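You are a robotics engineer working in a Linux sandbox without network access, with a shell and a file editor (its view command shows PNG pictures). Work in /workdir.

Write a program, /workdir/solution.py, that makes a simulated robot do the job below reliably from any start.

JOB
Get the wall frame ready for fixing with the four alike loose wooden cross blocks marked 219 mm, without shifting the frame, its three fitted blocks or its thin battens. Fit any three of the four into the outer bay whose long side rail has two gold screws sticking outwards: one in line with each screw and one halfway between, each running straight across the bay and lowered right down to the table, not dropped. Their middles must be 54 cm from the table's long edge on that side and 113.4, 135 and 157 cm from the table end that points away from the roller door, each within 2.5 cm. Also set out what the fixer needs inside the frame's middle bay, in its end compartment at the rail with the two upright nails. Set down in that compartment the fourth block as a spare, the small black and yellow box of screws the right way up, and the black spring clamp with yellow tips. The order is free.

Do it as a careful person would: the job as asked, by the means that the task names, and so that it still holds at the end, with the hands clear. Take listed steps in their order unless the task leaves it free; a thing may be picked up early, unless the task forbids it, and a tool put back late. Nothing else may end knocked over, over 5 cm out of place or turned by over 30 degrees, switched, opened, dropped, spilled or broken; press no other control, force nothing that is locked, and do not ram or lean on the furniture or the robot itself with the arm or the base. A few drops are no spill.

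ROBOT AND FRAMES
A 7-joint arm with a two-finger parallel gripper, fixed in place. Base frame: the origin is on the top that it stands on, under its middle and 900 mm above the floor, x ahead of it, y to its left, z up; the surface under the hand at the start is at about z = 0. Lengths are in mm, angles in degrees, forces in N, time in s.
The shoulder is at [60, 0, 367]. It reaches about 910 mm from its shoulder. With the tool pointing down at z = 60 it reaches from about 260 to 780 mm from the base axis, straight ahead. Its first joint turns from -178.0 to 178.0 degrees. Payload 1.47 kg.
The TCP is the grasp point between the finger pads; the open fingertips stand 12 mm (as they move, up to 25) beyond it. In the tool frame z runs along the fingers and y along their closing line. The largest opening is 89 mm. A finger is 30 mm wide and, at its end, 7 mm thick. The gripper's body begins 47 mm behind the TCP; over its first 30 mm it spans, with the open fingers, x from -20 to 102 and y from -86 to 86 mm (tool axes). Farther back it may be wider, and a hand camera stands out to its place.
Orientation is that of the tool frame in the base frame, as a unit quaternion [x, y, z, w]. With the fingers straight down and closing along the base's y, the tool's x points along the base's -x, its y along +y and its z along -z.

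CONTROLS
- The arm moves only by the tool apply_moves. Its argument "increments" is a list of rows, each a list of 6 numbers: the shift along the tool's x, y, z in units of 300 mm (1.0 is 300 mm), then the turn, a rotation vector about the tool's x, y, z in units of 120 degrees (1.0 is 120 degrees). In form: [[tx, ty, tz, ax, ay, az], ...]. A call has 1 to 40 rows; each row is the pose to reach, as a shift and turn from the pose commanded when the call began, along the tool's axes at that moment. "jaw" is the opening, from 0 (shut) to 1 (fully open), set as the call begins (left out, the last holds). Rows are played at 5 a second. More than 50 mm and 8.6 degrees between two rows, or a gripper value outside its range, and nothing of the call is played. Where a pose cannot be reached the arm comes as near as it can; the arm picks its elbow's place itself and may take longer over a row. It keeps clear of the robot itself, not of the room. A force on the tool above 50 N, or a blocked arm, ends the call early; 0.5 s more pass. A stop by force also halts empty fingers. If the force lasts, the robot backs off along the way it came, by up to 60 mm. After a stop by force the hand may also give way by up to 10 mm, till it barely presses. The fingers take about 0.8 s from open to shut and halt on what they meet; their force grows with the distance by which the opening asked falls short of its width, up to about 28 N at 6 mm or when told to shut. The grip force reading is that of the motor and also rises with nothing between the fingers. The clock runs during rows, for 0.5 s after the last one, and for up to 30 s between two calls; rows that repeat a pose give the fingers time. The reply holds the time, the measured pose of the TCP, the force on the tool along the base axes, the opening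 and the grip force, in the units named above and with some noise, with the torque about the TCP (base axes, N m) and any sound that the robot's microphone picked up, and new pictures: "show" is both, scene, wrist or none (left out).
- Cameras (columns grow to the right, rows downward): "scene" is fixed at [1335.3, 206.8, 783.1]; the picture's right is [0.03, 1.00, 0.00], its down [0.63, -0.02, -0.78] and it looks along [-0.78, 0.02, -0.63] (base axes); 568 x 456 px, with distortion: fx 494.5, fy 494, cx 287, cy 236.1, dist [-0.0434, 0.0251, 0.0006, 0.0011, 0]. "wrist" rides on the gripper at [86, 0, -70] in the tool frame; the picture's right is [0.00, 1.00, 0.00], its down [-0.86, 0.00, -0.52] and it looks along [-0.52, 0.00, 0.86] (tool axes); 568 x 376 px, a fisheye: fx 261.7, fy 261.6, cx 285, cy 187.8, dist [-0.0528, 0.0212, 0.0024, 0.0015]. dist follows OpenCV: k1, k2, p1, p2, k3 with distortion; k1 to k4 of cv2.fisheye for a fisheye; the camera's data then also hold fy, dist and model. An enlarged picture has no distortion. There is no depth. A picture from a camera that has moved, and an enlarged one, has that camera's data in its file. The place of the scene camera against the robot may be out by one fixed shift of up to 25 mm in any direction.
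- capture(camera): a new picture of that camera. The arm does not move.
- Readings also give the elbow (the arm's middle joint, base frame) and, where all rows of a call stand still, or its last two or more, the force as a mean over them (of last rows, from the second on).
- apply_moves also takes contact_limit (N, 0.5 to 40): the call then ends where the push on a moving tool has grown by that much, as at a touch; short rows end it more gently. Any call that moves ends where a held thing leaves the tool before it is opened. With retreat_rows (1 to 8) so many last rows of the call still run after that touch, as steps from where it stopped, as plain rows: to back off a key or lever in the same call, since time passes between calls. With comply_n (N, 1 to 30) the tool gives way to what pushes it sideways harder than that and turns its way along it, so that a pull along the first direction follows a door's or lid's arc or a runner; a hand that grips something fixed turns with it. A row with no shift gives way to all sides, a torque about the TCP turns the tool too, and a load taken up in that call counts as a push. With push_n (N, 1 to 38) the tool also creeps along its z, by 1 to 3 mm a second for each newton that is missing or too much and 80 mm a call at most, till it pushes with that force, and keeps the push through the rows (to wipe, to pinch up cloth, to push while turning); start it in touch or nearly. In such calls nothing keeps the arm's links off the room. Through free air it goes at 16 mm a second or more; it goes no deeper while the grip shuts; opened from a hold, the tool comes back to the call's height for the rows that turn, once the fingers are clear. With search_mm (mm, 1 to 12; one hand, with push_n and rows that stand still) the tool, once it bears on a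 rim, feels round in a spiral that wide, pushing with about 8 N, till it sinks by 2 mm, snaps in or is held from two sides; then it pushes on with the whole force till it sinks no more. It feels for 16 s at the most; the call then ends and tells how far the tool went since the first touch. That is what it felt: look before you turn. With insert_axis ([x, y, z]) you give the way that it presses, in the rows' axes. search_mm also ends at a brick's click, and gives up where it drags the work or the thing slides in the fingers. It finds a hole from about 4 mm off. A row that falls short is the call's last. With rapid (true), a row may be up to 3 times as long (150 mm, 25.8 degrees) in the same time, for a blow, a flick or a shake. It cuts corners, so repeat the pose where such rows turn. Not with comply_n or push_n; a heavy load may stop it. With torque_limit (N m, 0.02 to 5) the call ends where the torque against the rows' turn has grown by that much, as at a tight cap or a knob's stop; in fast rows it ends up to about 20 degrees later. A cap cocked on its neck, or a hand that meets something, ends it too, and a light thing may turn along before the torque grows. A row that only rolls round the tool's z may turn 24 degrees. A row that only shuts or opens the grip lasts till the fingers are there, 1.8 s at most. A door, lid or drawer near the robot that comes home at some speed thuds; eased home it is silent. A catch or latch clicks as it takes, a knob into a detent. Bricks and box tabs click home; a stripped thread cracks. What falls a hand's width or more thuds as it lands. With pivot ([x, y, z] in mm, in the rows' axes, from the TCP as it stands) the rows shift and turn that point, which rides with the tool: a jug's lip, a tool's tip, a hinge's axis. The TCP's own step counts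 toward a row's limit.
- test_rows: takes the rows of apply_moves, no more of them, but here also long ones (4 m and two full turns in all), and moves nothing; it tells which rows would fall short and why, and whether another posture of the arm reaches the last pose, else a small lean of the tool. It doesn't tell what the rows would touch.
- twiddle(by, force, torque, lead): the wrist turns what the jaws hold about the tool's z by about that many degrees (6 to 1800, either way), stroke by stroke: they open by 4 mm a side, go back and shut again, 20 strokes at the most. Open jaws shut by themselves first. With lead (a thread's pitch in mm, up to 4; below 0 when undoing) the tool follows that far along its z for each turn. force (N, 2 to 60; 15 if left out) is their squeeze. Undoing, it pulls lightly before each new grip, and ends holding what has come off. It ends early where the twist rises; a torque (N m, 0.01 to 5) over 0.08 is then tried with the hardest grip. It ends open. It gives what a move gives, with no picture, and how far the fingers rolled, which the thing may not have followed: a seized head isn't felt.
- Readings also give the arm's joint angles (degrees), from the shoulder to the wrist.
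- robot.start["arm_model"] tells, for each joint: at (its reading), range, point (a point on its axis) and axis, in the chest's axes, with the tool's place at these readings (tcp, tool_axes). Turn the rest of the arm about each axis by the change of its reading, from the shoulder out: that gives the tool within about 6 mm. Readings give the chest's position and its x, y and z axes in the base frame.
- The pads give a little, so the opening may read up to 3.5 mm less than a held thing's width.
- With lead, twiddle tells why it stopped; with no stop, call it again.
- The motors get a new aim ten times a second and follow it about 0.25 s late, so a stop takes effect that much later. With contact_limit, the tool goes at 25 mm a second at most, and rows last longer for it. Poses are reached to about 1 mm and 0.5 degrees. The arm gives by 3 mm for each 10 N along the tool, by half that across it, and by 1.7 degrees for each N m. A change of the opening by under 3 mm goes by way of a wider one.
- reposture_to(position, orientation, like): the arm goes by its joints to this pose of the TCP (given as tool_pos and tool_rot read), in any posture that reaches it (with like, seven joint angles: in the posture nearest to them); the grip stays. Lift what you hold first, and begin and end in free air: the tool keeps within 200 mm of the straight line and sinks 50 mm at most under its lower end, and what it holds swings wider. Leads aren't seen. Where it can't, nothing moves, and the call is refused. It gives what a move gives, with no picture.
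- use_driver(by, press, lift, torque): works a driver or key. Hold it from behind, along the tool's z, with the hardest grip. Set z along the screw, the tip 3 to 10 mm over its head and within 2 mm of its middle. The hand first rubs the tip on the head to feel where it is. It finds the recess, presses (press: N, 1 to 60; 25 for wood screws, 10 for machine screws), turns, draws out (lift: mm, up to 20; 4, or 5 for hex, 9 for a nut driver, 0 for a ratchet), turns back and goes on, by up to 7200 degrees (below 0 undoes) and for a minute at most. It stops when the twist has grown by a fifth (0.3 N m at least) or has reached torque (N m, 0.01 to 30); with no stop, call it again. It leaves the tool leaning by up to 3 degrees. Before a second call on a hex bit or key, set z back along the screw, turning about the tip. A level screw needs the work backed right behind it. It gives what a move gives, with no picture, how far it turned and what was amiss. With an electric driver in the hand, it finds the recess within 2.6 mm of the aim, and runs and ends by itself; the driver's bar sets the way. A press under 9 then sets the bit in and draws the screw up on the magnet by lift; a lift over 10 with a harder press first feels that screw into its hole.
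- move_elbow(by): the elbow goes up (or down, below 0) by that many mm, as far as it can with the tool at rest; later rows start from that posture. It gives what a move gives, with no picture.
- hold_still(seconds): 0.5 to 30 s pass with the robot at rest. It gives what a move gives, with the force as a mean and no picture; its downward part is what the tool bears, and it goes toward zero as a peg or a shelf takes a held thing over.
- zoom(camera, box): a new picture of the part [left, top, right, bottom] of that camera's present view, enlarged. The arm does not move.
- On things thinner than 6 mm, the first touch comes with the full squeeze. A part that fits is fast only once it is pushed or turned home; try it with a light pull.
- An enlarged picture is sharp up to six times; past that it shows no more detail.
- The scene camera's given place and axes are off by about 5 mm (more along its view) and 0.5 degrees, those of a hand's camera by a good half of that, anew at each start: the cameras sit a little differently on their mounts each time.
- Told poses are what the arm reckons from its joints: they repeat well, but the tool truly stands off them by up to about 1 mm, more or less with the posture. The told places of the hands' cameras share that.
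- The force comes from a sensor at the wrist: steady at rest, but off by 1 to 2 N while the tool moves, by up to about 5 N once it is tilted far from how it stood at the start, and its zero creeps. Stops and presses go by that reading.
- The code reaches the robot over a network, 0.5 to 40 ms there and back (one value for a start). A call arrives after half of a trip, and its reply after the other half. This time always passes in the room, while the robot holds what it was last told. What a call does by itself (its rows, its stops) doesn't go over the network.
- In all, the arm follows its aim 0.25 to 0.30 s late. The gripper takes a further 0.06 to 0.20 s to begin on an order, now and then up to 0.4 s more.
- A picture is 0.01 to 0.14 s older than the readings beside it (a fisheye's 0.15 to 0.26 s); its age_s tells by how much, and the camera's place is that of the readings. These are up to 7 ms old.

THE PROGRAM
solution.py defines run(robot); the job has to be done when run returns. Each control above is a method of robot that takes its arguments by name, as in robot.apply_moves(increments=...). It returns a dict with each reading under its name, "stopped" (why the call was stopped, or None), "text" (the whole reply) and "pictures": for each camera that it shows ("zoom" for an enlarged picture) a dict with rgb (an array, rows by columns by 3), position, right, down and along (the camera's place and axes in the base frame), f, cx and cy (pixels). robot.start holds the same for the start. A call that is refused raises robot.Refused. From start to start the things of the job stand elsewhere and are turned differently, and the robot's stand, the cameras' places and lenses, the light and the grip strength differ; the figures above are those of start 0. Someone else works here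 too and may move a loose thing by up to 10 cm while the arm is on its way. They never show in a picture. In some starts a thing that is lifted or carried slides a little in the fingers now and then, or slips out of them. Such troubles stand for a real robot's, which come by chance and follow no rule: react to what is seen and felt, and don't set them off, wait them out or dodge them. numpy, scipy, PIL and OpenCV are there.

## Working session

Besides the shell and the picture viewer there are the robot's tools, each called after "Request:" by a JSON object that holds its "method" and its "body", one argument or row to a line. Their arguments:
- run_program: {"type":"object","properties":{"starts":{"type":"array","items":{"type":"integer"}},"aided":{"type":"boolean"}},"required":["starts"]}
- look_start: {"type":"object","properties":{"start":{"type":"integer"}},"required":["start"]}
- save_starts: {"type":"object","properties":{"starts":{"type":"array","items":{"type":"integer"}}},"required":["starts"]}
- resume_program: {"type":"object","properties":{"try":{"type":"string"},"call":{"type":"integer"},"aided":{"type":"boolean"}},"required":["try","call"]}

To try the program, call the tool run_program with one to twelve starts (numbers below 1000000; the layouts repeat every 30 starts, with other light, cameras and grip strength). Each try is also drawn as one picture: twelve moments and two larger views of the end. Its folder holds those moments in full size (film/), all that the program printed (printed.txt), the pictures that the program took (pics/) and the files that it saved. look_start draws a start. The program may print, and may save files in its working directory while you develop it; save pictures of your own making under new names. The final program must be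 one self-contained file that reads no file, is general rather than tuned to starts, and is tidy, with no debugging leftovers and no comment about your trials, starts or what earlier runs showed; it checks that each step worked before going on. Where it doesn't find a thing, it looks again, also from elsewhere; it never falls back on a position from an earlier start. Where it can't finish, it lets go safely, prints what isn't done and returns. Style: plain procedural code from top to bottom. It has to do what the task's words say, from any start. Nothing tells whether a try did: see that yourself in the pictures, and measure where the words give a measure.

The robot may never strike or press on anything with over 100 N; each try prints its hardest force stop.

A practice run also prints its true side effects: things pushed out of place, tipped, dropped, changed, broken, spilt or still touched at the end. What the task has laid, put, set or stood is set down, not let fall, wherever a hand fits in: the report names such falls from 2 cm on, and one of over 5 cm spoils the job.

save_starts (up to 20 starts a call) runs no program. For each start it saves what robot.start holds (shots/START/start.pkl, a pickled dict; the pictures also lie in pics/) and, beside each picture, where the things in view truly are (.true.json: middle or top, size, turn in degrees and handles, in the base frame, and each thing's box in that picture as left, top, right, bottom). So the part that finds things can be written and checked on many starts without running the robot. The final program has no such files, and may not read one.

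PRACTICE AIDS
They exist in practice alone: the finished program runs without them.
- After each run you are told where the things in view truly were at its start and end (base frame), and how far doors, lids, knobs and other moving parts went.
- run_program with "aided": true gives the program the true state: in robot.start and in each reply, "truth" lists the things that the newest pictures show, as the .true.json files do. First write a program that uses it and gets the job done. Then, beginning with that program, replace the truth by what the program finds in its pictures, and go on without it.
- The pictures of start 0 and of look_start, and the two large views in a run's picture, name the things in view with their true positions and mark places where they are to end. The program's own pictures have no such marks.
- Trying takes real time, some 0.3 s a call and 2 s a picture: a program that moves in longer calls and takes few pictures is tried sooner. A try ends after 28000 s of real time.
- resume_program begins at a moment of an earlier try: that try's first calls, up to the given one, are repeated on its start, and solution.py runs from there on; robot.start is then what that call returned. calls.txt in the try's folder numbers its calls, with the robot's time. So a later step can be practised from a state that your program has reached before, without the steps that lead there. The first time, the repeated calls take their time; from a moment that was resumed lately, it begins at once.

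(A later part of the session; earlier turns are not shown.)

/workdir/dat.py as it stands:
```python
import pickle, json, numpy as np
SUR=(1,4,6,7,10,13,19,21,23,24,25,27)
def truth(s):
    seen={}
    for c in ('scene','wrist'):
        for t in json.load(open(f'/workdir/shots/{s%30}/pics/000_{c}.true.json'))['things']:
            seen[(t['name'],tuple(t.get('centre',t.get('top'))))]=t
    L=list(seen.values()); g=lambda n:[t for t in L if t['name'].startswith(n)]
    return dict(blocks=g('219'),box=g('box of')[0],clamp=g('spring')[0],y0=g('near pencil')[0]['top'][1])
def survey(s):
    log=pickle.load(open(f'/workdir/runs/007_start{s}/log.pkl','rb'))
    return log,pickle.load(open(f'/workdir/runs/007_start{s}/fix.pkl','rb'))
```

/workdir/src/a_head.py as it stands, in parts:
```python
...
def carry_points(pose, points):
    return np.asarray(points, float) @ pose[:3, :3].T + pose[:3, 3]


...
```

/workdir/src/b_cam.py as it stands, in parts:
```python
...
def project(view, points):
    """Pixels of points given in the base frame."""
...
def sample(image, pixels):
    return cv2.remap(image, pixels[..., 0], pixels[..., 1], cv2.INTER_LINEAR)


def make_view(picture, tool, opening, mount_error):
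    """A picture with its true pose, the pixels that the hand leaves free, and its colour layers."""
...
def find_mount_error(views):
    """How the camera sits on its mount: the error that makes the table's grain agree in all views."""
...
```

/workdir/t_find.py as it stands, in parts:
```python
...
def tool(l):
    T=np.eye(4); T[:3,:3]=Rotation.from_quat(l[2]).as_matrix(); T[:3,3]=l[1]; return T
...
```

```bash
cd /workdir
cat > t_cal.py <<'E'
from t_find import *
ims=[]
for s in SUR:
    log,_=survey(s)
    V=[make_view(l[3]['wrist'],tool(l),88.8,np.zeros(6)) for l in log[:5]]
    e=find_mount_error(V); pickle.dump(e,open(f'runs/007_start{s}/fix.pkl','wb'))
    row=[]
    for err in (np.zeros(6),e):
        v=make_view(log[0][3]['wrist'],tool(log[0]),88.8,err)
        v2=make_view(log[4][3]['wrist'],tool(log[4]),88.8,err)
        # finger edges in the plane x=15 of the tool
        o=[]
        for side in (-1,1):
            z=np.arange(0,25,.1); P=np.stack(np.broadcast_arrays(15.,side*np.arange(46,49.)[:,None],z),-1)
            g=sample(v2['light'],project(v2,carry_points(v2['tool'],P))).mean(0); g=np.exp(g); o.append(z[np.gradient(cv2.GaussianBlur(g[None],(0,0),4)[0]).argmax()])
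            y=np.arange(30,55,.1); P=np.stack(np.broadcast_arrays(-15.,side*y,np.arange(-5,5.)[:,None]),-1)
            g=sample(v2['light'],project(v2,carry_points(v2['tool'],P))).mean(0); g=np.exp(g); o.append(y[np.gradient(cv2.GaussianBlur(g[None],(0,0),4)[0]).argmin()])
        row.append(np.array(o))
    print(s,e.round(2),row[0],row[1])
v=V[0]; im=v['rgb'][...,::-1].copy(); v=make_view(log[0][3]['wrist'],tool(log[0]),88.8,e); im[v['free']==0]//=2; im[...,2][v['free']==0]+=100
log,e=survey(1); v=make_view(log[1][3]['wrist'],tool(log[1]),88.8,e)
g=lambda a:cv2.cvtColor((np.clip(a,0,1)*255).astype(np.uint8),cv2.COLOR_GRAY2BGR)
cv2.imwrite('v/a.png',np.hstack([im,g(v['dark']),g(v['yellow'])]))
E
python3 t_cal.py
```

```text
1 [-1.4 -0.  -0.9  0.   0.1  0.2] [ 9.7 42.8 23.4 45.4] [ 9.9 44.4 22.4 44.2]
4 [ 0.   0.1  4.1  0.1 -0.2  0. ] [ 8.4 44.7 23.8 46.4] [ 9.8 44.1 23.1 45.1]
6 [-0.9  1.3  5.7  0.   0.1 -0.1] [ 8.5 46.3  8.1 46.8] [ 9.9 45.1 20.6 44.3]
7 [-3.1  3.  -1.6 -0.3  0.2  0.1] [16.1 41.5 13.3 49.4] [10.3 43.5 18.9 45.4]
10 [ 3.5 -0.6 -0.4  0.1  0.1  0. ] [ 7.5 48.  21.7 40.9] [10.3 44.7 10.3 44.9]
13 [-0.6  2.4 -1.9 -0.1  0.2 -0.1] [14.7 45.3 24.1 44.7] [10.4 44.8 19.2 44.2]
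19 [ 1.2  1.9  0.3 -0.  -0.2  0. ] [12.5 43.8 12.1 46. ] [ 9.6 42.4 21.7 45.9]
21 [ 2.3 -0.2  6.7 -0.1  0.1  0. ] [ 5.9 48.4 22.6 43.8] [10.3 44.3 23.8 44.7]
23 [ 1.2 -1.8  7.7  0.1 -0.1 -0.2] [ 3.9 47.2  4.6 44.5] [10.3 44.9 10.  44.6]
24 [ 0.4  2.9 -5.   0.3 -0.1  0.2] [15.  43.5 14.8 45.5] [10.5 43.7 21.2 45.8]
25 [2.2 0.9 4.7 0.2 0.1 0.1] [ 7.7 47.1 22.6 44.6] [10.2 43.3 22.8 45.7]
27 [-1.8  3.4  1.   0.1  0.1 -0.8] [12.9 44.4 22.2 46. ] [ 7.5 43.6 15.7 43.9]
```

View /workdir/v/a.png

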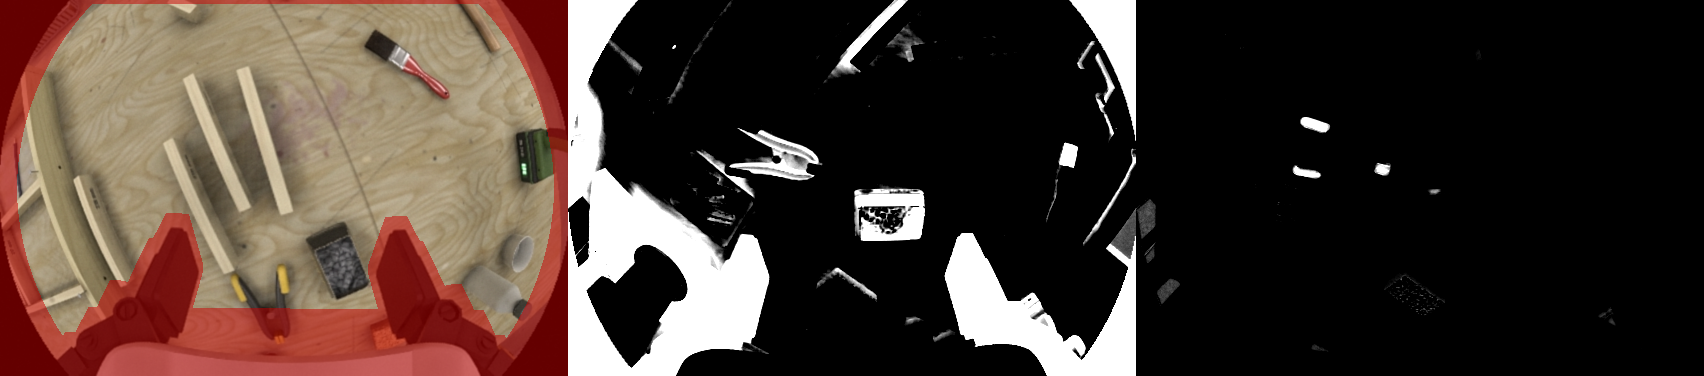

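```bash
cd /workdir && ls -la . src && cat src/a_head.py
```

```text
.:
total 156
drwxr-xr-x  8 agent agent  4096 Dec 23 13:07 .
drwxr-xr-x 22 root  root   4096 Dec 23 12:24 ..
-rw-r--r--  1 agent agent  2018 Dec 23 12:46 an3.py
-rw-r--r--  1 agent agent   350 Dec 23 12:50 an4.py
-rw-r--r--  1 agent agent  1131 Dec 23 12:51 an5.py
-rw-r--r--  1 agent agent   750 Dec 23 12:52 an6.py
-rw-r--r--  1 agent agent   638 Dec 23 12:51 dat.py
-rw-r--r--  1 agent agent  2475 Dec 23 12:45 devlib.py
-rw-r--r--  1 agent agent  1313 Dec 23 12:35 ex1.py
-rw-r--r--  1 agent agent  1313 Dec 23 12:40 ex2.py
-rw-r--r--  1 agent agent   924 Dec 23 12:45 ex3.py
-rw-r--r--  1 agent agent   587 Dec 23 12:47 ex4.py
-rw-r--r--  1 agent agent   661 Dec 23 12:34 kin0.py
-rw-r--r--  1 agent agent   485 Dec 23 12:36 mm.py
-rw-r--r--  1 agent agent   403 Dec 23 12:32 mont.py
drwxr-xr-x  2 agent agent  4096 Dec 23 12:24 pics
-rw-r--r--  1 agent agent   658 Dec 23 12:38 reach.py
drwxr-xr-x 18 agent agent  4096 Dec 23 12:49 runs
drwxr-xr-x 32 agent agent  4096 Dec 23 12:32 shots
-rw-r--r--  1 agent agent  3062 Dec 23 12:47 solution.py
drwxr-xr-x  2 agent agent  4096 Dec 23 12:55 src
drwxr-xr-x  3 agent agent  4096 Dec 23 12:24 start0
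-rw-r--r--  1 agent agent  1460 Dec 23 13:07 t_cal.py
-rw-r--r--  1 agent agent  1453 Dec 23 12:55 t_find.py
-rw-r--r--  1 agent agent   692 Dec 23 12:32 tab.py
-rw-r--r--  1 agent agent 34257 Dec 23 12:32 tab.txt
-rw-r--r--  1 agent agent   962 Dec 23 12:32 tab2.py
drwxr-xr-x  2 agent agent  4096 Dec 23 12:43 v
-rw-r--r--  1 agent agent  5209 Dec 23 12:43 vis0.py

src:
total 40
drwxr-xr-x 2 agent agent  4096 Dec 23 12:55 .
drwxr-xr-x 8 agent agent  4096 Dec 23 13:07 ..
-rw-r--r-- 1 agent agent  4905 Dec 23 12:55 a_head.py
-rw-r--r-- 1 agent agent  7484 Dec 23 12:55 b_cam.py
-rw-r--r-- 1 agent agent 12381 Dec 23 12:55 c_find.py
"""Fit three cross blocks into a wall frame and set out a spare block, screws and a clamp.

Everything is found with the hand camera. Lengths are in mm, angles in degrees and forces in N.
A pose is a 4 x 4 matrix; a solid is a box (x0, x1, y0, y1, z0, z1) in its owner's axes.
"""
import itertools

import cv2
import numpy as np
from scipy.optimize import least_squares
from scipy.spatial.transform import Rotation

# The frame's axes start in the inner corner of the screwed side rail and the nailed end rail:
# x runs across the bays and y along them.
BAY = 221.0
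RAIL_TOP = 89.0
STUD_TOP = 54.0
RAILS = [(-19, 0, -19, 1100, 0, RAIL_TOP), (0, 703, -19, 0, 0, RAIL_TOP),
         (703, 722, -19, 1100, 0, RAIL_TOP)]
STUDS = [(221, 240, 0, 1100, 16, STUD_TOP), (459, 478, 0, 1100, 16, STUD_TOP)]
FITTINGS = [(241, 458, 363, 382, 0, 44), (479, 702, 376, 395, 0, 44),    # fitted blocks
            (0, 221, 560, 700, 0, 12),                                   # battens
            (226, 235, -14, -5, 0, 112), (464, 473, -14, -5, 0, 112),    # upright nails
            (91, 98, 0, 31, 60, 68)]                                     # stray screw point
COMPARTMENT = (240, 459, 0, 363)
SCREW_HEIGHT = 26.0
SLOTS_FROM_TABLE_END = np.array([1134.0, 1350.0, 1570.0])

SIZES = {"block": (219.0, 19.0, 44.0), "box": (112.0, 72.0, 52.0), "clamp": (154.0, 94.0, 24.0)}
BOX_FOOT, BOX_RIM = (108.0, 68.0), (96.0, 59.0)
CLAMP_LEVERS = [((-35, 27), (5, 19)), ((5, 19), (45, 18)), ((45, 18), (62, 11))]
CLAMP_TIPS = [((-72, 41), (-36, 36)), ((61, 3), (73, 3))]

# The part of the table that is searched, and the camera places (x, y, z, yaw, pitch) that cover it.
TABLE = (200, 1000, -520, 860)
SURVEY = [(600, -200, 400, -25, 25), (500, -100, 380, 40, 10), (620, 50, 400, -30, 25),
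          (480, 220, 400, 70, 15), (560, 430, 400, 20, 25)]
SECOND_SURVEY = [(450, -280, 380, -60, 15), (700, -120, 380, 15, 31), (640, 150, 380, 10, 31),
                 (440, 20, 360, -40, 0), (430, 560, 380, 60, 20), (650, 330, 380, 50, 28)]

CAMERA_IN_TOOL = np.array([86.0, 0.0, -70.0])
FULL_OPENING = 88.8


# ---------------------------------------------------------------- geometry

def pose_of(place=(0, 0, 0), yaw=0.0, pitch=0.0, roll=0.0):
    """A pose turned by yaw about z, then by roll about its x, then with its x raised by pitch."""
    pose = np.eye(4)
    pose[:3, :3] = Rotation.from_euler("ZXY", [yaw, roll, -pitch], degrees=True).as_matrix()
    pose[:3, 3] = place
    return pose


def hand_pose(place, yaw=0.0, pitch=0.0, roll=0.0):
    """The tool pointing down, its camera toward yaw and its fingers leaning that way by pitch."""
    return pose_of(place, yaw, pitch, roll) @ np.diag([1.0, -1.0, -1.0, 1.0])


def inverse(pose):
    return np.linalg.inv(pose)


def carry_points(pose, points):
    return np.asarray(points, float) @ pose[:3, :3].T + pose[:3, 3]


def shifted(pose, by):
    moved = pose.copy()
    moved[:3, 3] += by
    return moved


def yaw_of(pose):
    return np.degrees(np.arctan2(pose[1, 0], pose[0, 0]))


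def wrapped(angle, period=360.0):
    return (angle + period / 2) % period - period / 2


def unit(vectors):
    return vectors / np.linalg.norm(vectors, axis=-1, keepdims=True)


def centred(size):
    return tuple(side * length / 2 for length in size for side in (-1, 1))


def corners(solid):
    return np.array(list(itertools.product(solid[0:2], solid[2:4], solid[4:6])), float)


def surface_points(solid, spacing):
    axes = [np.linspace(low, high, int(np.ceil((high - low) / spacing)) + 1)
            for low, high in zip(solid[0::2], solid[1::2])]
    points = np.stack(np.meshgrid(*axes, indexing="ij"), -1).reshape(-1, 3)
    return points[((points == solid[0::2]) | (points == solid[1::2])).any(1)]


def fingertip_depth(opening):
    """How far the fingertips stand beyond the TCP: the fingers swing on links of 55 mm."""
    return np.sqrt(55.0 ** 2 - (opening / 2 - 8.95) ** 2) - 29.85


def hand_solids(opening):
    """The fingers, their links, the body and the camera as solids in the tool's axes."""
    pad, tip = opening / 2, fingertip_depth(opening)
    swing = np.arcsin((pad - 8.95) / 55) + np.radians(26.2)
    knuckle = np.array([35 + 56.5 * np.sin(swing), -90.75 + 55.7 * np.cos(swing)])
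    outline = np.linspace([pad + 18, tip - 46], knuckle, 6)
    finger = [(-16, 16, pad, pad + 7, tip - 38, tip), (-9, 9, pad, pad + 14, tip - 42, tip - 9),
              (-14, 14, pad + 3, pad + 18, -47, tip - 39)]
    finger += [(-8, 8, pad + 5, outer[0], knuckle[1] - 14, (inner[1] + outer[1]) / 2)
               for inner, outer in zip(outline, outline[1:])]
    mirrored = [(x0, x1, -y1, -y0, z0, z1) for x0, x1, y0, y1, z0, z1 in finger]
    body = [(-23, 29, -52, 52, -80, -47), (-38, 38, -52, 52, -150, -80), (-57, -30, -18, 18, -120, -81),
            (-45, 45, -50, 50, -260, -150), (72, 104, -14, 14, -94, -60)]
    return finger + mirrored + body
```

```bash
cd /workdir && cat src/b_cam.py src/c_find.py
```

```text
# ---------------------------------------------------------------- pictures

def camera_pose(picture, mount_error):
    """The picture's told camera pose, corrected by a shift and a turn in the camera's axes."""
    told, fix = np.eye(4), np.eye(4)
    axes = np.array([picture["right"], picture["down"], picture["along"]], float).T
    told[:3, :3], told[:3, 3] = Rotation.from_matrix(axes).as_matrix(), picture["position"]
    fix[:3, :3], fix[:3, 3] = Rotation.from_rotvec(mount_error[3:], degrees=True).as_matrix(), mount_error[:3]
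    return told @ fix


def fisheye_radius(view, angle):
    k, square = view["dist"], angle * angle
    return angle * (1 + square * (k[0] + square * (k[1] + square * (k[2] + square * k[3]))))


def project(view, points):
    """Pixels of points given in the base frame."""
    x, y, z = np.moveaxis(carry_points(inverse(view["pose"]), points), -1, 0)
    if view.get("model") == "fisheye":
        radius = np.hypot(x, y) + 1e-9
        scale = fisheye_radius(view, np.minimum(np.arctan2(radius, z), 1.5)) / radius
    else:
        scale = 1 / np.maximum(z, 1e-3)
    return np.stack([view["cx"] + view["f"] * x * scale,
                     view["cy"] + view.get("fy", view["f"]) * y * scale], -1).astype(np.float32)


def sample(image, pixels):
    return cv2.remap(image, pixels[..., 0], pixels[..., 1], cv2.INTER_LINEAR)


def make_view(picture, tool, opening, mount_error):
    """A picture with its true pose, the pixels that the hand leaves free, and its colour layers."""
    view = dict(picture, pose=camera_pose(picture, mount_error), tool=tool)
    rgb = picture["rgb"].astype(np.float32) + 4
    free = np.ones(rgb.shape[:2], np.uint8)
    if view.get("model") == "fisheye":
        rows, columns = np.indices(free.shape)
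        free[np.hypot(columns - view["cx"], rows - view["cy"]) > 0.48 * free.shape[1]] = 0
    for solid in hand_solids(opening)[:-4]:
        pixels = project(view, carry_points(tool, surface_points(solid, 15)))
        cv2.fillConvexPoly(free, cv2.convexHull(np.clip(pixels, -4000, 4000).astype(np.int32)), 0)
    free = cv2.erode(free, np.ones((9, 9), np.uint8), borderValue=0)
    brightness = rgb.mean(2)
    lit = (free > 0) & (brightness >= np.median(brightness[free > 0]))
    red, green, blue = np.moveaxis(rgb / np.median(rgb[lit], axis=0), -1, 0)
    view["free"] = free.astype(np.float32)
    view["light"] = np.log((red + green + blue) / 3)
    view["dark"] = np.clip((0.62 - np.maximum(red, green)) / 0.22, 0, 1)
    view["gold"] = np.log(green / blue)
    view["yellow"] = np.clip((view["gold"] - 0.2) / 0.25, 0, 1) * np.clip((green - 0.4) / 0.25, 0, 1)
    view["painted"] = np.maximum(view["dark"], view["yellow"])
    return view


def grid_points(area, step, height):
    x, y = np.meshgrid(np.arange(area[0], area[1], step), np.arange(area[2], area[3], step), indexing="ij")
    return np.stack([x, y, np.full(x.shape, float(height))], -1)


def hidden_by(obstacles, eye, points):
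    """Which points lie inside or behind one of the (pose, solid) obstacles, seen from the eye."""
    hidden = np.zeros(points.shape[:-1], bool)
    for pose, solid in obstacles:
        start = carry_points(inverse(pose), eye)
        ray = (points - eye) @ pose[:3, :3] + 1e-9
        low, high = (solid[0::2] - start) / ray, (solid[1::2] - start) / ray
        enter, leave = np.minimum(low, high).max(-1), np.maximum(low, high).min(-1)
        hidden |= (enter < leave) & (enter < 0.995) & (leave > 0)
    return hidden


def plan_view(views, layer, area, step, height, obstacles=()):
    """One layer of the views, laid out on the level plane at this height and averaged over them."""
    points = grid_points(area, step, height)
    total, count = np.zeros(points.shape[:2], np.float32), np.zeros(points.shape[:2], np.float32)
    for view in views:
        pixels, eye = project(view, points), view["pose"][:3, 3]
        hidden = hidden_by(obstacles, eye, points[::2, ::2]).repeat(2, 0).repeat(2, 1)
        seen = (sample(view["free"], pixels) > 0.99) & ~hidden[:len(points), :points.shape[1]]
        steepness = (eye[2] - height) / np.linalg.norm(points - eye, axis=-1)
        weight = (seen * steepness ** 3).astype(np.float32)
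        values = sample(view[layer], pixels)
        if layer == "light":
            seen = seen.astype(np.float32)
            around = [cv2.GaussianBlur(image, (0, 0), 30 / step) for image in (values * seen, seen)]
            values = np.clip(values - around[0] / (around[1] + 1e-4), -0.25, 0.25)
        total += weight * values
        count += weight
    return total / (count + 0.01)


def match_patches(first, second, usable, reach):
    """Cells where a patch of the first plan is found again in the second, and where it lies there."""
    half, pairs = 14, []
    for a, b in np.argwhere(usable[::22, ::22]) * 22:
        window = second[a - half - reach:a + half + reach + 1, b - half - reach:b + half + reach + 1]
        score = cv2.matchTemplate(window, first[a - half:a + half + 1, b - half:b + half + 1], cv2.TM_CCOEFF_NORMED)
        u, v = np.unravel_index(score.argmax(), score.shape)
        if score[u, v] < 0.75 or min(u, v) == 0 or max(u, v) == 2 * reach:
            continue
        peak = score[u - 1:u + 2, v - 1:v + 2]
        cross = (peak[2, 2] + peak[0, 0] - peak[0, 2] - peak[2, 0]) / 4
        curve = -np.array([[peak[2, 1] + peak[0, 1] - 2 * peak[1, 1], cross],
                           [cross, peak[1, 2] + peak[1, 0] - 2 * peak[1, 1]]])
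        if np.linalg.eigvalsh(curve)[0] > 0.02:
            fine = np.linalg.solve(curve, [(peak[2, 1] - peak[0, 1]) / 2, (peak[1, 2] - peak[1, 0]) / 2])
            pairs.append([[a, b], [a + u - reach + fine[0], b + v - reach + fine[1]]])
    return np.array(pairs, float).reshape(-1, 2, 2)


def find_mount_error(views):
    """How the camera sits on its mount: the error that makes the table's grain agree in all views."""
    step, error = 1.5, np.zeros(6)
    points = grid_points(TABLE, step, 0)
    for reach, tolerance in ((9, 1.5), (3, 0.6)):
        poses = [camera_pose(view, error) for view in views]
        grain, usable, matches = [], [], []
        for view, pose in zip(views, poses):
            pixels = project(dict(view, pose=pose), points)
            light = sample(view["light"], pixels)
            grain.append(cv2.GaussianBlur(light, (0, 0), 0.8) - cv2.GaussianBlur(light, (0, 0), 4))
            usable.append(cv2.erode(sample(view["free"], pixels), np.ones((49, 49)), borderValue=0) > 0.99)
        for i, j in itertools.combinations(range(len(views)), 2):
            places = match_patches(grain[i], grain[j], usable[i] & usable[j], reach) * step + points[0, 0, :2]
            places = np.dstack([places, np.zeros((len(places), 2))])
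            matches.append([(k, carry_points(inverse(poses[k]), places[:, n])) for n, k in enumerate((i, j))])
        if sum(len(match[0][1]) for match in matches) < 60:
            return None

        def mismatch(trial):
            trial_poses = [camera_pose(view, trial) for view in views]

            def on_table(k, rays):
                eye, rays = trial_poses[k][:3, 3], rays @ trial_poses[k][:3, :3].T
                return eye[:2] - rays[:, :2] * eye[2] / rays[:, 2:]
            return np.concatenate([(on_table(*one) - on_table(*other)).ravel() for one, other in matches])

        error = least_squares(mismatch, error, loss="cauchy", f_scale=tolerance, x_scale=[1, 1, 1, .1, .1, .1]).x
    return error


# ---------------------------------------------------------------- finding things

def stroke_kernel(strokes, yaw, step):
    """A filter that sums weighted means over strokes (start, end, width, weight), turned by yaw."""
    size = int(max(np.hypot(*point) + stroke[2] for stroke in strokes for point in stroke[:2]) / step) + 1
    kernel = np.zeros((2 * size + 1, 2 * size + 1), np.float32)
    turn = pose_of(yaw=yaw)[:2, :2]
    for start, end, width, weight in strokes:
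        start, end = turn @ start, turn @ end
        side = unit(end - start)[::-1] * [-width / 2, width / 2]
        outline = np.array([start + side, end + side, end - side, start - side]) / step + size
        patch = np.zeros(kernel.shape, np.uint8)
        cv2.fillConvexPoly(patch, np.round(outline[:, ::-1] * 16).astype(np.int32), 1, shift=4)
        kernel += patch * np.float32(weight / patch.sum())
    return kernel


def search(layers, area, step, yaws, count, spacing=12):
    """The best places (score, x, y, yaw) for a pattern of strokes on plan views, best first."""
    best = np.full(layers[0][0].shape, -np.inf)
    best_yaw = np.zeros(best.shape)
    for yaw in yaws:
        score = sum(cv2.filter2D(plan, -1, stroke_kernel(strokes, yaw, step), borderType=cv2.BORDER_CONSTANT)
                    for plan, strokes in layers)
        best_yaw[score > best] = yaw
        best = np.maximum(best, score)
    window = np.ones((2 * int(spacing / step) + 1,) * 2)
    peaks = sorted(np.argwhere(best == cv2.dilate(best, window)), key=lambda cell: -best[tuple(cell)])
    return [(best[a, b], area[0] + a * step, area[2] + b * step, best_yaw[a, b]) for a, b in peaks[:count]]


def outlined(length, width, rim):
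    """Strokes for a rectangle that stands out from a rim around it."""
    x, y = length / 2, width / 2 + 2 + rim / 2
    return [((-x + 2, 0), (x - 2, 0), width - 5, 1), ((-x, y), (x, y), rim, -0.4), ((-x, -y), (x, -y), rim, -0.4),
            ((x + 3, 0), (x + 3 + rim, 0), width, -0.1), ((-x - 3, 0), (-x - 3 - rim, 0), width, -0.1)]


def edge_samples(lines, spacing):
    """Points, directions, outward directions and line numbers along lines (start, end, outward)."""
    rows = []
    for number, (start, end, outward) in enumerate(lines):
        start, end = np.array(start, float), np.array(end, float)
        count = max(3, int(np.linalg.norm(end - start) / spacing))
        rows += [np.r_[start + (end - start) * share, unit(end - start), outward, number]
                 for share in (np.arange(count) + 1) / (count + 1)]
    rows = np.array(rows).reshape(-1, 10)
    return rows[:, 0:3], rows[:, 3:6], rows[:, 6:9], rows[:, 9].astype(int)


def top_edges(solid):
    """The two long and the two short edges of a solid's top."""
    x0, x1, y0, y1, _, z = solid
    return [((x0, y0, z), (x1, y0, z), (0, -1, 0)), ((x0, y1, z), (x1, y1, z), (0, 1, 0)),
            ((x0, y0, z), (x0, y1, z), (-1, 0, 0)), ((x1, y0, z), (x1, y1, z), (1, 0, 0))]


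def find_edges(view, layer, pose, samples, reach, obstacles):
    """Across each edge sample, the innermost clear step down of the layer within reach."""
    points, along, outward, numbers = samples
    eye, placed = view["pose"][:3, 3], carry_points(pose, points)
    along, outward = along @ pose[:3, :3].T, outward @ pose[:3, :3].T
    across = unit(np.cross(along, placed - eye))
    across *= np.sign((across * outward).sum(1, keepdims=True))
    pixel = np.linalg.norm(placed - eye, axis=1) / view["f"]
    offsets = np.linspace(-1, 1, 61) * (reach + 2.5 * pixel[:, None])
    profile, seen = 0, ~hidden_by(obstacles, eye, placed + 2 * across)
    for slide in (-2, 0, 2):
        pixels = project(view, (placed + slide * along)[:, None] + offsets[..., None] * across[:, None])
        profile = profile + sample(view[layer], pixels) / 3
        seen &= sample(view["free"], pixels).min(1) > 0.99
    found, strength = np.zeros(len(points)), np.zeros(len(points))
    for k in np.flatnonzero(seen):
        here = offsets[k]
        drop = np.interp(here - 1.2 * pixel[k], here, profile[k]) - np.interp(here + 1.2 * pixel[k], here, profile[k])
        drop[abs(here) > reach + pixel[k]] = np.nan
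        peaks = 1 + np.flatnonzero((drop[1:-1] >= drop[:-2]) & (drop[1:-1] > drop[2:]) & (drop[1:-1] > 0.04))
        if len(peaks):
            first = peaks[drop[peaks] > 0.5 * drop[peaks].max()][0]
            found[k], strength[k] = here[first], drop[first]
    return dict(points=points[seen], numbers=numbers[seen], across=across[seen], pixel=pixel[seen],
                targets=(placed + found[:, None] * across)[seen], clear=strength[seen] > 0)


def fit_edges(views, layer, pose_at, start, samples_for, reaches, obstacles=(), stiffness=1e-3):
    """Fit the pose pose_at(values) to a thing's edges. Gives the values and, for each edge that
    shows, the share of it that lies where the fit puts it."""
    values = np.array(start, float)
    for reach in reaches:
        pose = pose_at(values)
        parts = [find_edges(view, layer, pose, samples_for(view, pose), reach, obstacles) for view in views]
        edges = {key: np.concatenate([part[key] for part in parts]) for key in parts[0]}

        def misses(trial):
            gaps = ((carry_points(pose_at(trial), edges["points"]) - edges["targets"]) * edges["across"]).sum(1)
            return gaps / (edges["pixel"] + 0.2)

        def residuals(trial):
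            return np.r_[misses(trial)[edges["clear"]], stiffness * (trial - start)]

        values = least_squares(residuals, values, loss="cauchy", f_scale=max(0.5, reach / 4), max_nfev=20).x
    good = edges["clear"] & (abs(misses(values)) < 1.3)
    return values, {number: good[edges["numbers"] == number].mean() for number in set(edges["numbers"])}


def frame_obstacles(frame):
    return [(frame, solid) for solid in RAILS + STUDS + FITTINGS]


def find_frame(views):
    """The frame's pose from the light tops of its rails and studs, or None."""
    step, middle = 4.0, np.array([230.0, 200.0])

    def strips(*ends):
        strokes = []
        for start, end in ends:
            side = unit(np.subtract(end, start))[::-1] * [-16, 16]
            strokes += [(start - middle + side * k, end - middle + side * k, 14 - 6 * abs(k), 1 - 1.5 * abs(k))
                        for k in (-1, 0, 1)]
        return strokes

    rails = strips(((-9.5, -19), (-9.5, 450)), ((0, -9.5), (500, -9.5)))
    studs = strips(((230.5, 20), (230.5, 450)), ((468.5, 20), (468.5, 350)))
    layers = [(plan_view(views, "light", TABLE, step, RAIL_TOP), rails),
              (plan_view(views, "light", TABLE, step, STUD_TOP), studs)]
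    _, x, y, yaw = search(layers, TABLE, step, np.arange(-30, 30.1, 1.5), 1)[0]
    corner = carry_points(pose_of((x, y, 0), yaw), [*-middle, 0])
    lines = top_edges((20, 500, -19, 0, 0, RAIL_TOP))[:2]
    for x0, x1, _, _, _, top in RAILS[:1] + STUDS:
        lines += top_edges((x0, x1, 30, 560, 0, top))[2:]
    samples = edge_samples(lines, 20)
    values, shares = fit_edges(views, "light", lambda v: pose_of((v[0], v[1], 0), v[2]), [*corner[:2], yaw],
                               lambda *_: samples, (7, 3, 1.5))
    if len(shares) < 6 or np.mean(list(shares.values())) < 0.6:
        return None
    return pose_of((values[0], values[1], 0), values[2])


def find_screws(views, frame):
    """Where the two gold screws stick out of the side rail, along the frame's y, or None."""
    along = np.arange(0, 620, 0.5)
    points = np.stack(np.broadcast_arrays(np.arange(-58, -27, 1.0)[:, None], along, SCREW_HEIGHT), -1)
    signal = np.zeros(len(along))
    for view in views:
        pixels = project(view, carry_points(frame, points))
        gold = np.median(sample(view["gold"], pixels), axis=0)
        seen = sample(view["free"], pixels).min(0) > 0.99
        ridge = np.convolve(gold, np.ones(5) / 5, "same")
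        ridge -= np.maximum(np.roll(ridge, 14), np.roll(ridge, -14))
        signal = np.maximum(signal, ridge * (seen & np.roll(seen, 18) & np.roll(seen, -18)))
    span = SLOTS_FROM_TABLE_END[2] - SLOTS_FROM_TABLE_END[0]
    apart = abs(along - along[:, None] - span) < 25
    pairs = np.minimum(signal, signal[:, None]) * apart + 0.1 * (signal + signal[:, None]) * apart
    near, far = np.unravel_index(pairs.argmax(), pairs.shape)
    return (along[near], along[far]) if min(signal[near], signal[far]) > 0.05 else None


def make_thing(kind, pose, quality=1.0):
    return {"kind": kind, "pose": pose, "quality": quality}


def thing_obstacles(thing):
    if thing["kind"] == "clamp":
        return [(thing["pose"], (-77, -15, -47, 47, -12, 12)), (thing["pose"], (-15, 77, -30, 30, -12, 12))]
    return [(thing["pose"], centred(SIZES[thing["kind"]]))]


def fit_block(views, x, y, yaw, upright, obstacles):
    """A block standing on its edge or lying flat near this place, fitted to its light top."""
    length, width, height = SIZES["block"] if upright else np.array(SIZES["block"])[[0, 2, 1]]
    samples = edge_samples(top_edges(centred((length, width, height))), 12)

    def pose_at(v):
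        return pose_of((v[0], v[1], height / 2), v[2])

    values, shares = fit_edges(views, "light", pose_at, [x, y, yaw], lambda *_: samples, (7, 3, 1.5), obstacles)
    sides, ends = [shares.get(k, 0) for k in (0, 1)], [shares[k] for k in (2, 3) if k in shares]
    quality = min(np.mean(sides), 0.25 + min(sides), 0.25 + np.mean(ends or [0]))
    return make_thing("block", pose_at(values) @ pose_of(roll=0 if upright else 90), quality)


def find_blocks(views, area, obstacles, upright=True):
    length, width, height = SIZES["block"] if upright else np.array(SIZES["block"])[[0, 2, 1]]
    plan = plan_view(views, "light", area, 2.5, height, obstacles)
    found = search([(plan, outlined(length, width, 7))], area, 2.5, np.arange(0, 180, 2.5), 14)
    blocks = [fit_block(views, x, y, yaw, upright, obstacles) for score, x, y, yaw in found if score > 0.07]
    return [block for block in blocks if block["quality"] > 0.55]


def box_outline(view, pose):
    """Edge samples along the tapering box's outline as this view shows it."""
    top = SIZES["box"][2] / 2
    points = np.vstack([corners(centred(BOX_FOOT) + (-top, 12 - top)), corners(centred(BOX_RIM) + (top, top))])
    seen = carry_points(inverse(view["pose"]) @ pose, points)
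    ahead = unit(seen.mean(0))
    right = unit(np.cross([0, 1, 0], ahead))
    flat = np.stack([seen @ right, seen @ np.cross(ahead, right)], -1) / (seen @ ahead)[:, None]
    hull = points[cv2.convexHull(flat.astype(np.float32), returnPoints=False).ravel()]
    return edge_samples([(a, b, unit(a + b)) for a, b in zip(hull, np.roll(hull, 1, 0))
                         if np.linalg.norm(a - b) > 30], 8)


def find_box(views, area, obstacles):
    height = SIZES["box"][2]
    plan = plan_view(views, "painted", area, 3, height / 2, obstacles)
    strokes = [((-47, 0), (47, 0), 55, 1)] + outlined(125, 85, 14)[1:]
    boxes = []
    for score, x, y, yaw in search([(plan, strokes)], area, 3, np.arange(0, 180, 6), 3, 40):
        if score > 0.4:
            def pose_at(v):
                return pose_of((v[0], v[1], height / 2), v[2])
            values, shares = fit_edges(views, "painted", pose_at, [x, y, yaw], box_outline, (12, 6, 3), obstacles)
            boxes.append(make_thing("box", pose_at(values), score * np.mean(list(shares.values()) or [0]) ** 0.5))
    return [box for box in boxes if box["quality"] > 0.4]


def find_clamp(views, area, obstacles):
    def both_sides(lines, width, weight):
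        return [((a[0], side * a[1]), (b[0], side * b[1]), width, weight / len(lines) / 2)
                for a, b in lines for side in (-1, 1)]

    around = both_sides([((-30, 43), (10, 37)), ((10, 37), (55, 35)), ((-70, 7), (-30, 4))], 7, -0.5)
    patterns = {"dark": both_sides(CLAMP_LEVERS, 11, 0.5) + around,
                "yellow": both_sides(CLAMP_TIPS, 8, 0.5) + both_sides(CLAMP_LEVERS[:2], 11, -0.25) + around}
    yaws = np.arange(0, 360, 6)
    for step in (3.0, 1.0):
        layers = [(plan_view(views, layer, area, step, 15, obstacles), strokes) for layer, strokes in patterns.items()]
        score, x, y, yaw = search(layers, area, step, yaws, 1)[0]
        area, yaws = (x - 100, x + 100, y - 100, y + 100), yaw + np.arange(-6, 6.1, 1.0)
    return [make_thing("clamp", pose_of((x, y, SIZES["clamp"][2] / 2), yaw), score)] if score > 0.45 else []
```

```bash
cd /workdir && cat devlib.py dat.py t_find.py reach.py mm.py
```

```text
import numpy as np, cv2, pickle
from scipy.spatial.transform import Rotation as Rot
def pose(r): return np.array(r['tool_pos'],float), Rot.from_quat(r['tool_rot']).as_matrix()
def down(yaw=0,pitch=0,roll=0):
    return Rot.from_euler('z',yaw,degrees=True).as_matrix()@Rot.from_euler('x',roll,degrees=True).as_matrix()@Rot.from_euler('y',-pitch,degrees=True).as_matrix()@np.diag([1.,-1,-1])
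S={}
def goto(robot,p,R,step=40,astep=7,hold=4,**kw):
    p0,R0=pose(S['r']); d=R0.T@(np.array(p,float)-p0); w=Rot.from_matrix(R0.T@R).as_rotvec(degrees=True)
    n=int(max(1,np.ceil(np.linalg.norm(d)/step),np.ceil(np.linalg.norm(w)/astep)))
    rows=[list(np.r_[d/300,w/120]*min(i+1,n)/n) for i in range(n+hold)]
    S['r']=robot.apply_moves(increments=rows,**kw)
    p1,R1=pose(S['r']); print('err',np.round(p1-p,1),np.round(Rot.from_matrix(R1@R.T).as_rotvec(degrees=True),2),S['r']['joint angles'],S['r']['contact_force'],S['r']['stopped'])
    return S['r']
def rep(robot,p,R,like=None):
    kw={} if like is None else {'like':list(like)}
    robot.reposture_to(position=[float(v) for v in p],orientation=[float(v) for v in Rot.from_matrix(R).as_quat()],**kw)
    S['r']=robot.hold_still(seconds=0.5); return S['r']
def cam_at(c,yaw,pitch):
    R=down(yaw,pitch); return np.array(c,float)-R@[86,0,-70],R
def fk(m,q):
    R=np.eye(3); t=np.zeros(3); P=[];A=[]
    for p,a,d in zip(m['point'],m['axis'],np.radians(np.array(q)-m['at'])):
        p=R@p+t; a=R@a; P.append(p);A.append(a)
        Q=Rot.from_rotvec(a/np.linalg.norm(a)*d).as_matrix(); R=Q@R; t=Q@(t-p)+p
    tcp=R@m['tcp']+t; A=np.array(A)
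    return tcp+[0,0,367],R@np.array(m['tool_axes']).T,np.vstack([np.cross(A,tcp-np.array(P)).T/300,A.T])
def ik(m,p,R):
    az=np.degrees(np.arctan2(p[1],p[0]-60)); yaw=np.degrees(np.arctan2(R[1,0],R[0,0]))
    q=np.array([az,20,0,110,0,50,(az-yaw+180)%360-180.]); free=[0,1,3,4,5,6]
    for _ in range(60):
        p1,R1,J=fk(m,q); e=np.r_[(p-p1)/300,Rot.from_matrix(R@R1.T).as_rotvec()]
        if np.linalg.norm(e)<2e-3: return q
        J=J[:,free]; d=np.degrees(np.linalg.solve(J.T@J+1e-3*np.eye(6),J.T@e)); q[free]+=d*min(1,15/abs(d).max())
    return None
def travel(robot,p,R):
    q=ik(robot.start['arm_model'],np.array(p,float),R); t=S['r']['time_s']
    r=rep(robot,p,R,q); p1,R1=pose(r)
    print('travel',round(r['time_s']-t,1),np.round(q),r['joint angles'],np.round(p1-p,1),np.round(Rot.from_matrix(R1@R.T).as_rotvec(degrees=True),2),r['contact_force'])
    return r
import pickle, json, numpy as np
SUR=(1,4,6,7,10,13,19,21,23,24,25,27)
def truth(s):
    seen={}
    for c in ('scene','wrist'):
        for t in json.load(open(f'/workdir/shots/{s%30}/pics/000_{c}.true.json'))['things']:
            seen[(t['name'],tuple(t.get('centre',t.get('top'))))]=t
    L=list(seen.values()); g=lambda n:[t for t in L if t['name'].startswith(n)]
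    return dict(blocks=g('219'),box=g('box of')[0],clamp=g('spring')[0],y0=g('near pencil')[0]['top'][1])
def survey(s):
    log=pickle.load(open(f'/workdir/runs/007_start{s}/log.pkl','rb'))
    return log,pickle.load(open(f'/workdir/runs/007_start{s}/fix.pkl','rb'))
import time,sys
exec(''.join(open(f'src/{n}.py').read() for n in ('a_head','b_cam','c_find')))
from dat import *
np.set_printoptions(precision=1,suppress=True,linewidth=200)
def tool(l):
    T=np.eye(4); T[:3,:3]=Rotation.from_quat(l[2]).as_matrix(); T[:3,3]=l[1]; return T
def errs(found,tr,per):
    o=[]
    for f in found:
        t=min(tr,key=lambda t:np.linalg.norm(f['pose'][:2,3]-t['centre'][:2]))
        d=(inverse(pose_of(t['centre'],t['yaw']))@f['pose'])
        o.append('(%.1f %.1f %.1f q%.2f)'%(d[0,3],d[1,3],wrapped(yaw_of(d),per),f['quality']))
    return ' '.join(o)
if __name__=='__main__':
  for s in (SUR if len(sys.argv)<2 else map(int,sys.argv[1:])):
    log,_=survey(s); T=truth(s); t=[time.time()]
    V=[make_view(l[3]['wrist'],tool(l),88.8,np.zeros(6)) for l in log[:5]]
    e=find_mount_error(V); t.append(time.time())
    V=[make_view(l[3]['wrist'],tool(l),88.8,e) for l in log[:5]]
    F=find_frame(V); t.append(time.time())
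    Z=[make_view(l[3]['zoom'],tool(l),88.8,e) for l in log[6:]]
    print(s,'frame',F[:2,3]-[315.5,T['y0']-50.5],round(yaw_of(F),2),'screws',np.array(find_screws(Z,F)))
    ob=frame_obstacles(F)
    print('  B',errs(find_blocks(V,TABLE,ob),T['blocks'],180)); t.append(time.time())
    print('  flat',errs(find_blocks(V,TABLE,ob,False),T['blocks'],180),'box',errs(find_box(V,TABLE,ob),[T['box']],180),'clamp',errs(find_clamp(V,TABLE,ob),[T['clamp']],360)); t.append(time.time())
  print(np.diff(t))
from devlib import *
def wd(p,R):
    z=R[:,2]; v=np.array(p)-246.85*z-np.array([60,0,367]); a=v@z; q=np.sqrt(v@v-a*a)-76
    return np.hypot(a,q)
if __name__=='__main__':
  for y in (720,670,620):
    print('y',y)
    for pitch in (0,15,20,25,30,35):
        print(pitch,[round(wd([426,y,44],down(0,pitch,r))) for r in (0,5,10,15,18,20)], 'x=400',[round(wd([400,y,44],down(0,pitch,r))) for r in (0,5,10,15,18,20)])
  print(down(0,20,15)[:,2])
  for p in ([760,134,44],[760,180,44],[860,180,44],[665,410,20],[665,520,20],[600,540,44],[720,330,20],[426,500,44],[344,20,20],[280,0,20]):
    print(p,[round(wd(p,down(0,pitch,0))) for pitch in (0,10,20,30,40)])
import sys, cv2, numpy as np
out=sys.argv[1]; cols=int(sys.argv[2]); ims=[cv2.imread(f) for f in sys.argv[3:]]
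h=max(i.shape[0] for i in ims); w=max(i.shape[1] for i in ims)
ims=[cv2.copyMakeBorder(i,0,h-i.shape[0],0,w-i.shape[1],0) for i in ims]
for i,f in zip(ims,sys.argv[3:]): cv2.putText(i,f.split('/')[-1][:-4],(5,15),0,0.5,(0,0,255),1)
while len(ims)%cols: ims.append(np.zeros_like(ims[0]))
cv2.imwrite(out,np.vstack([np.hstack(ims[i:i+cols]) for i in range(0,len(ims),cols)]))
```

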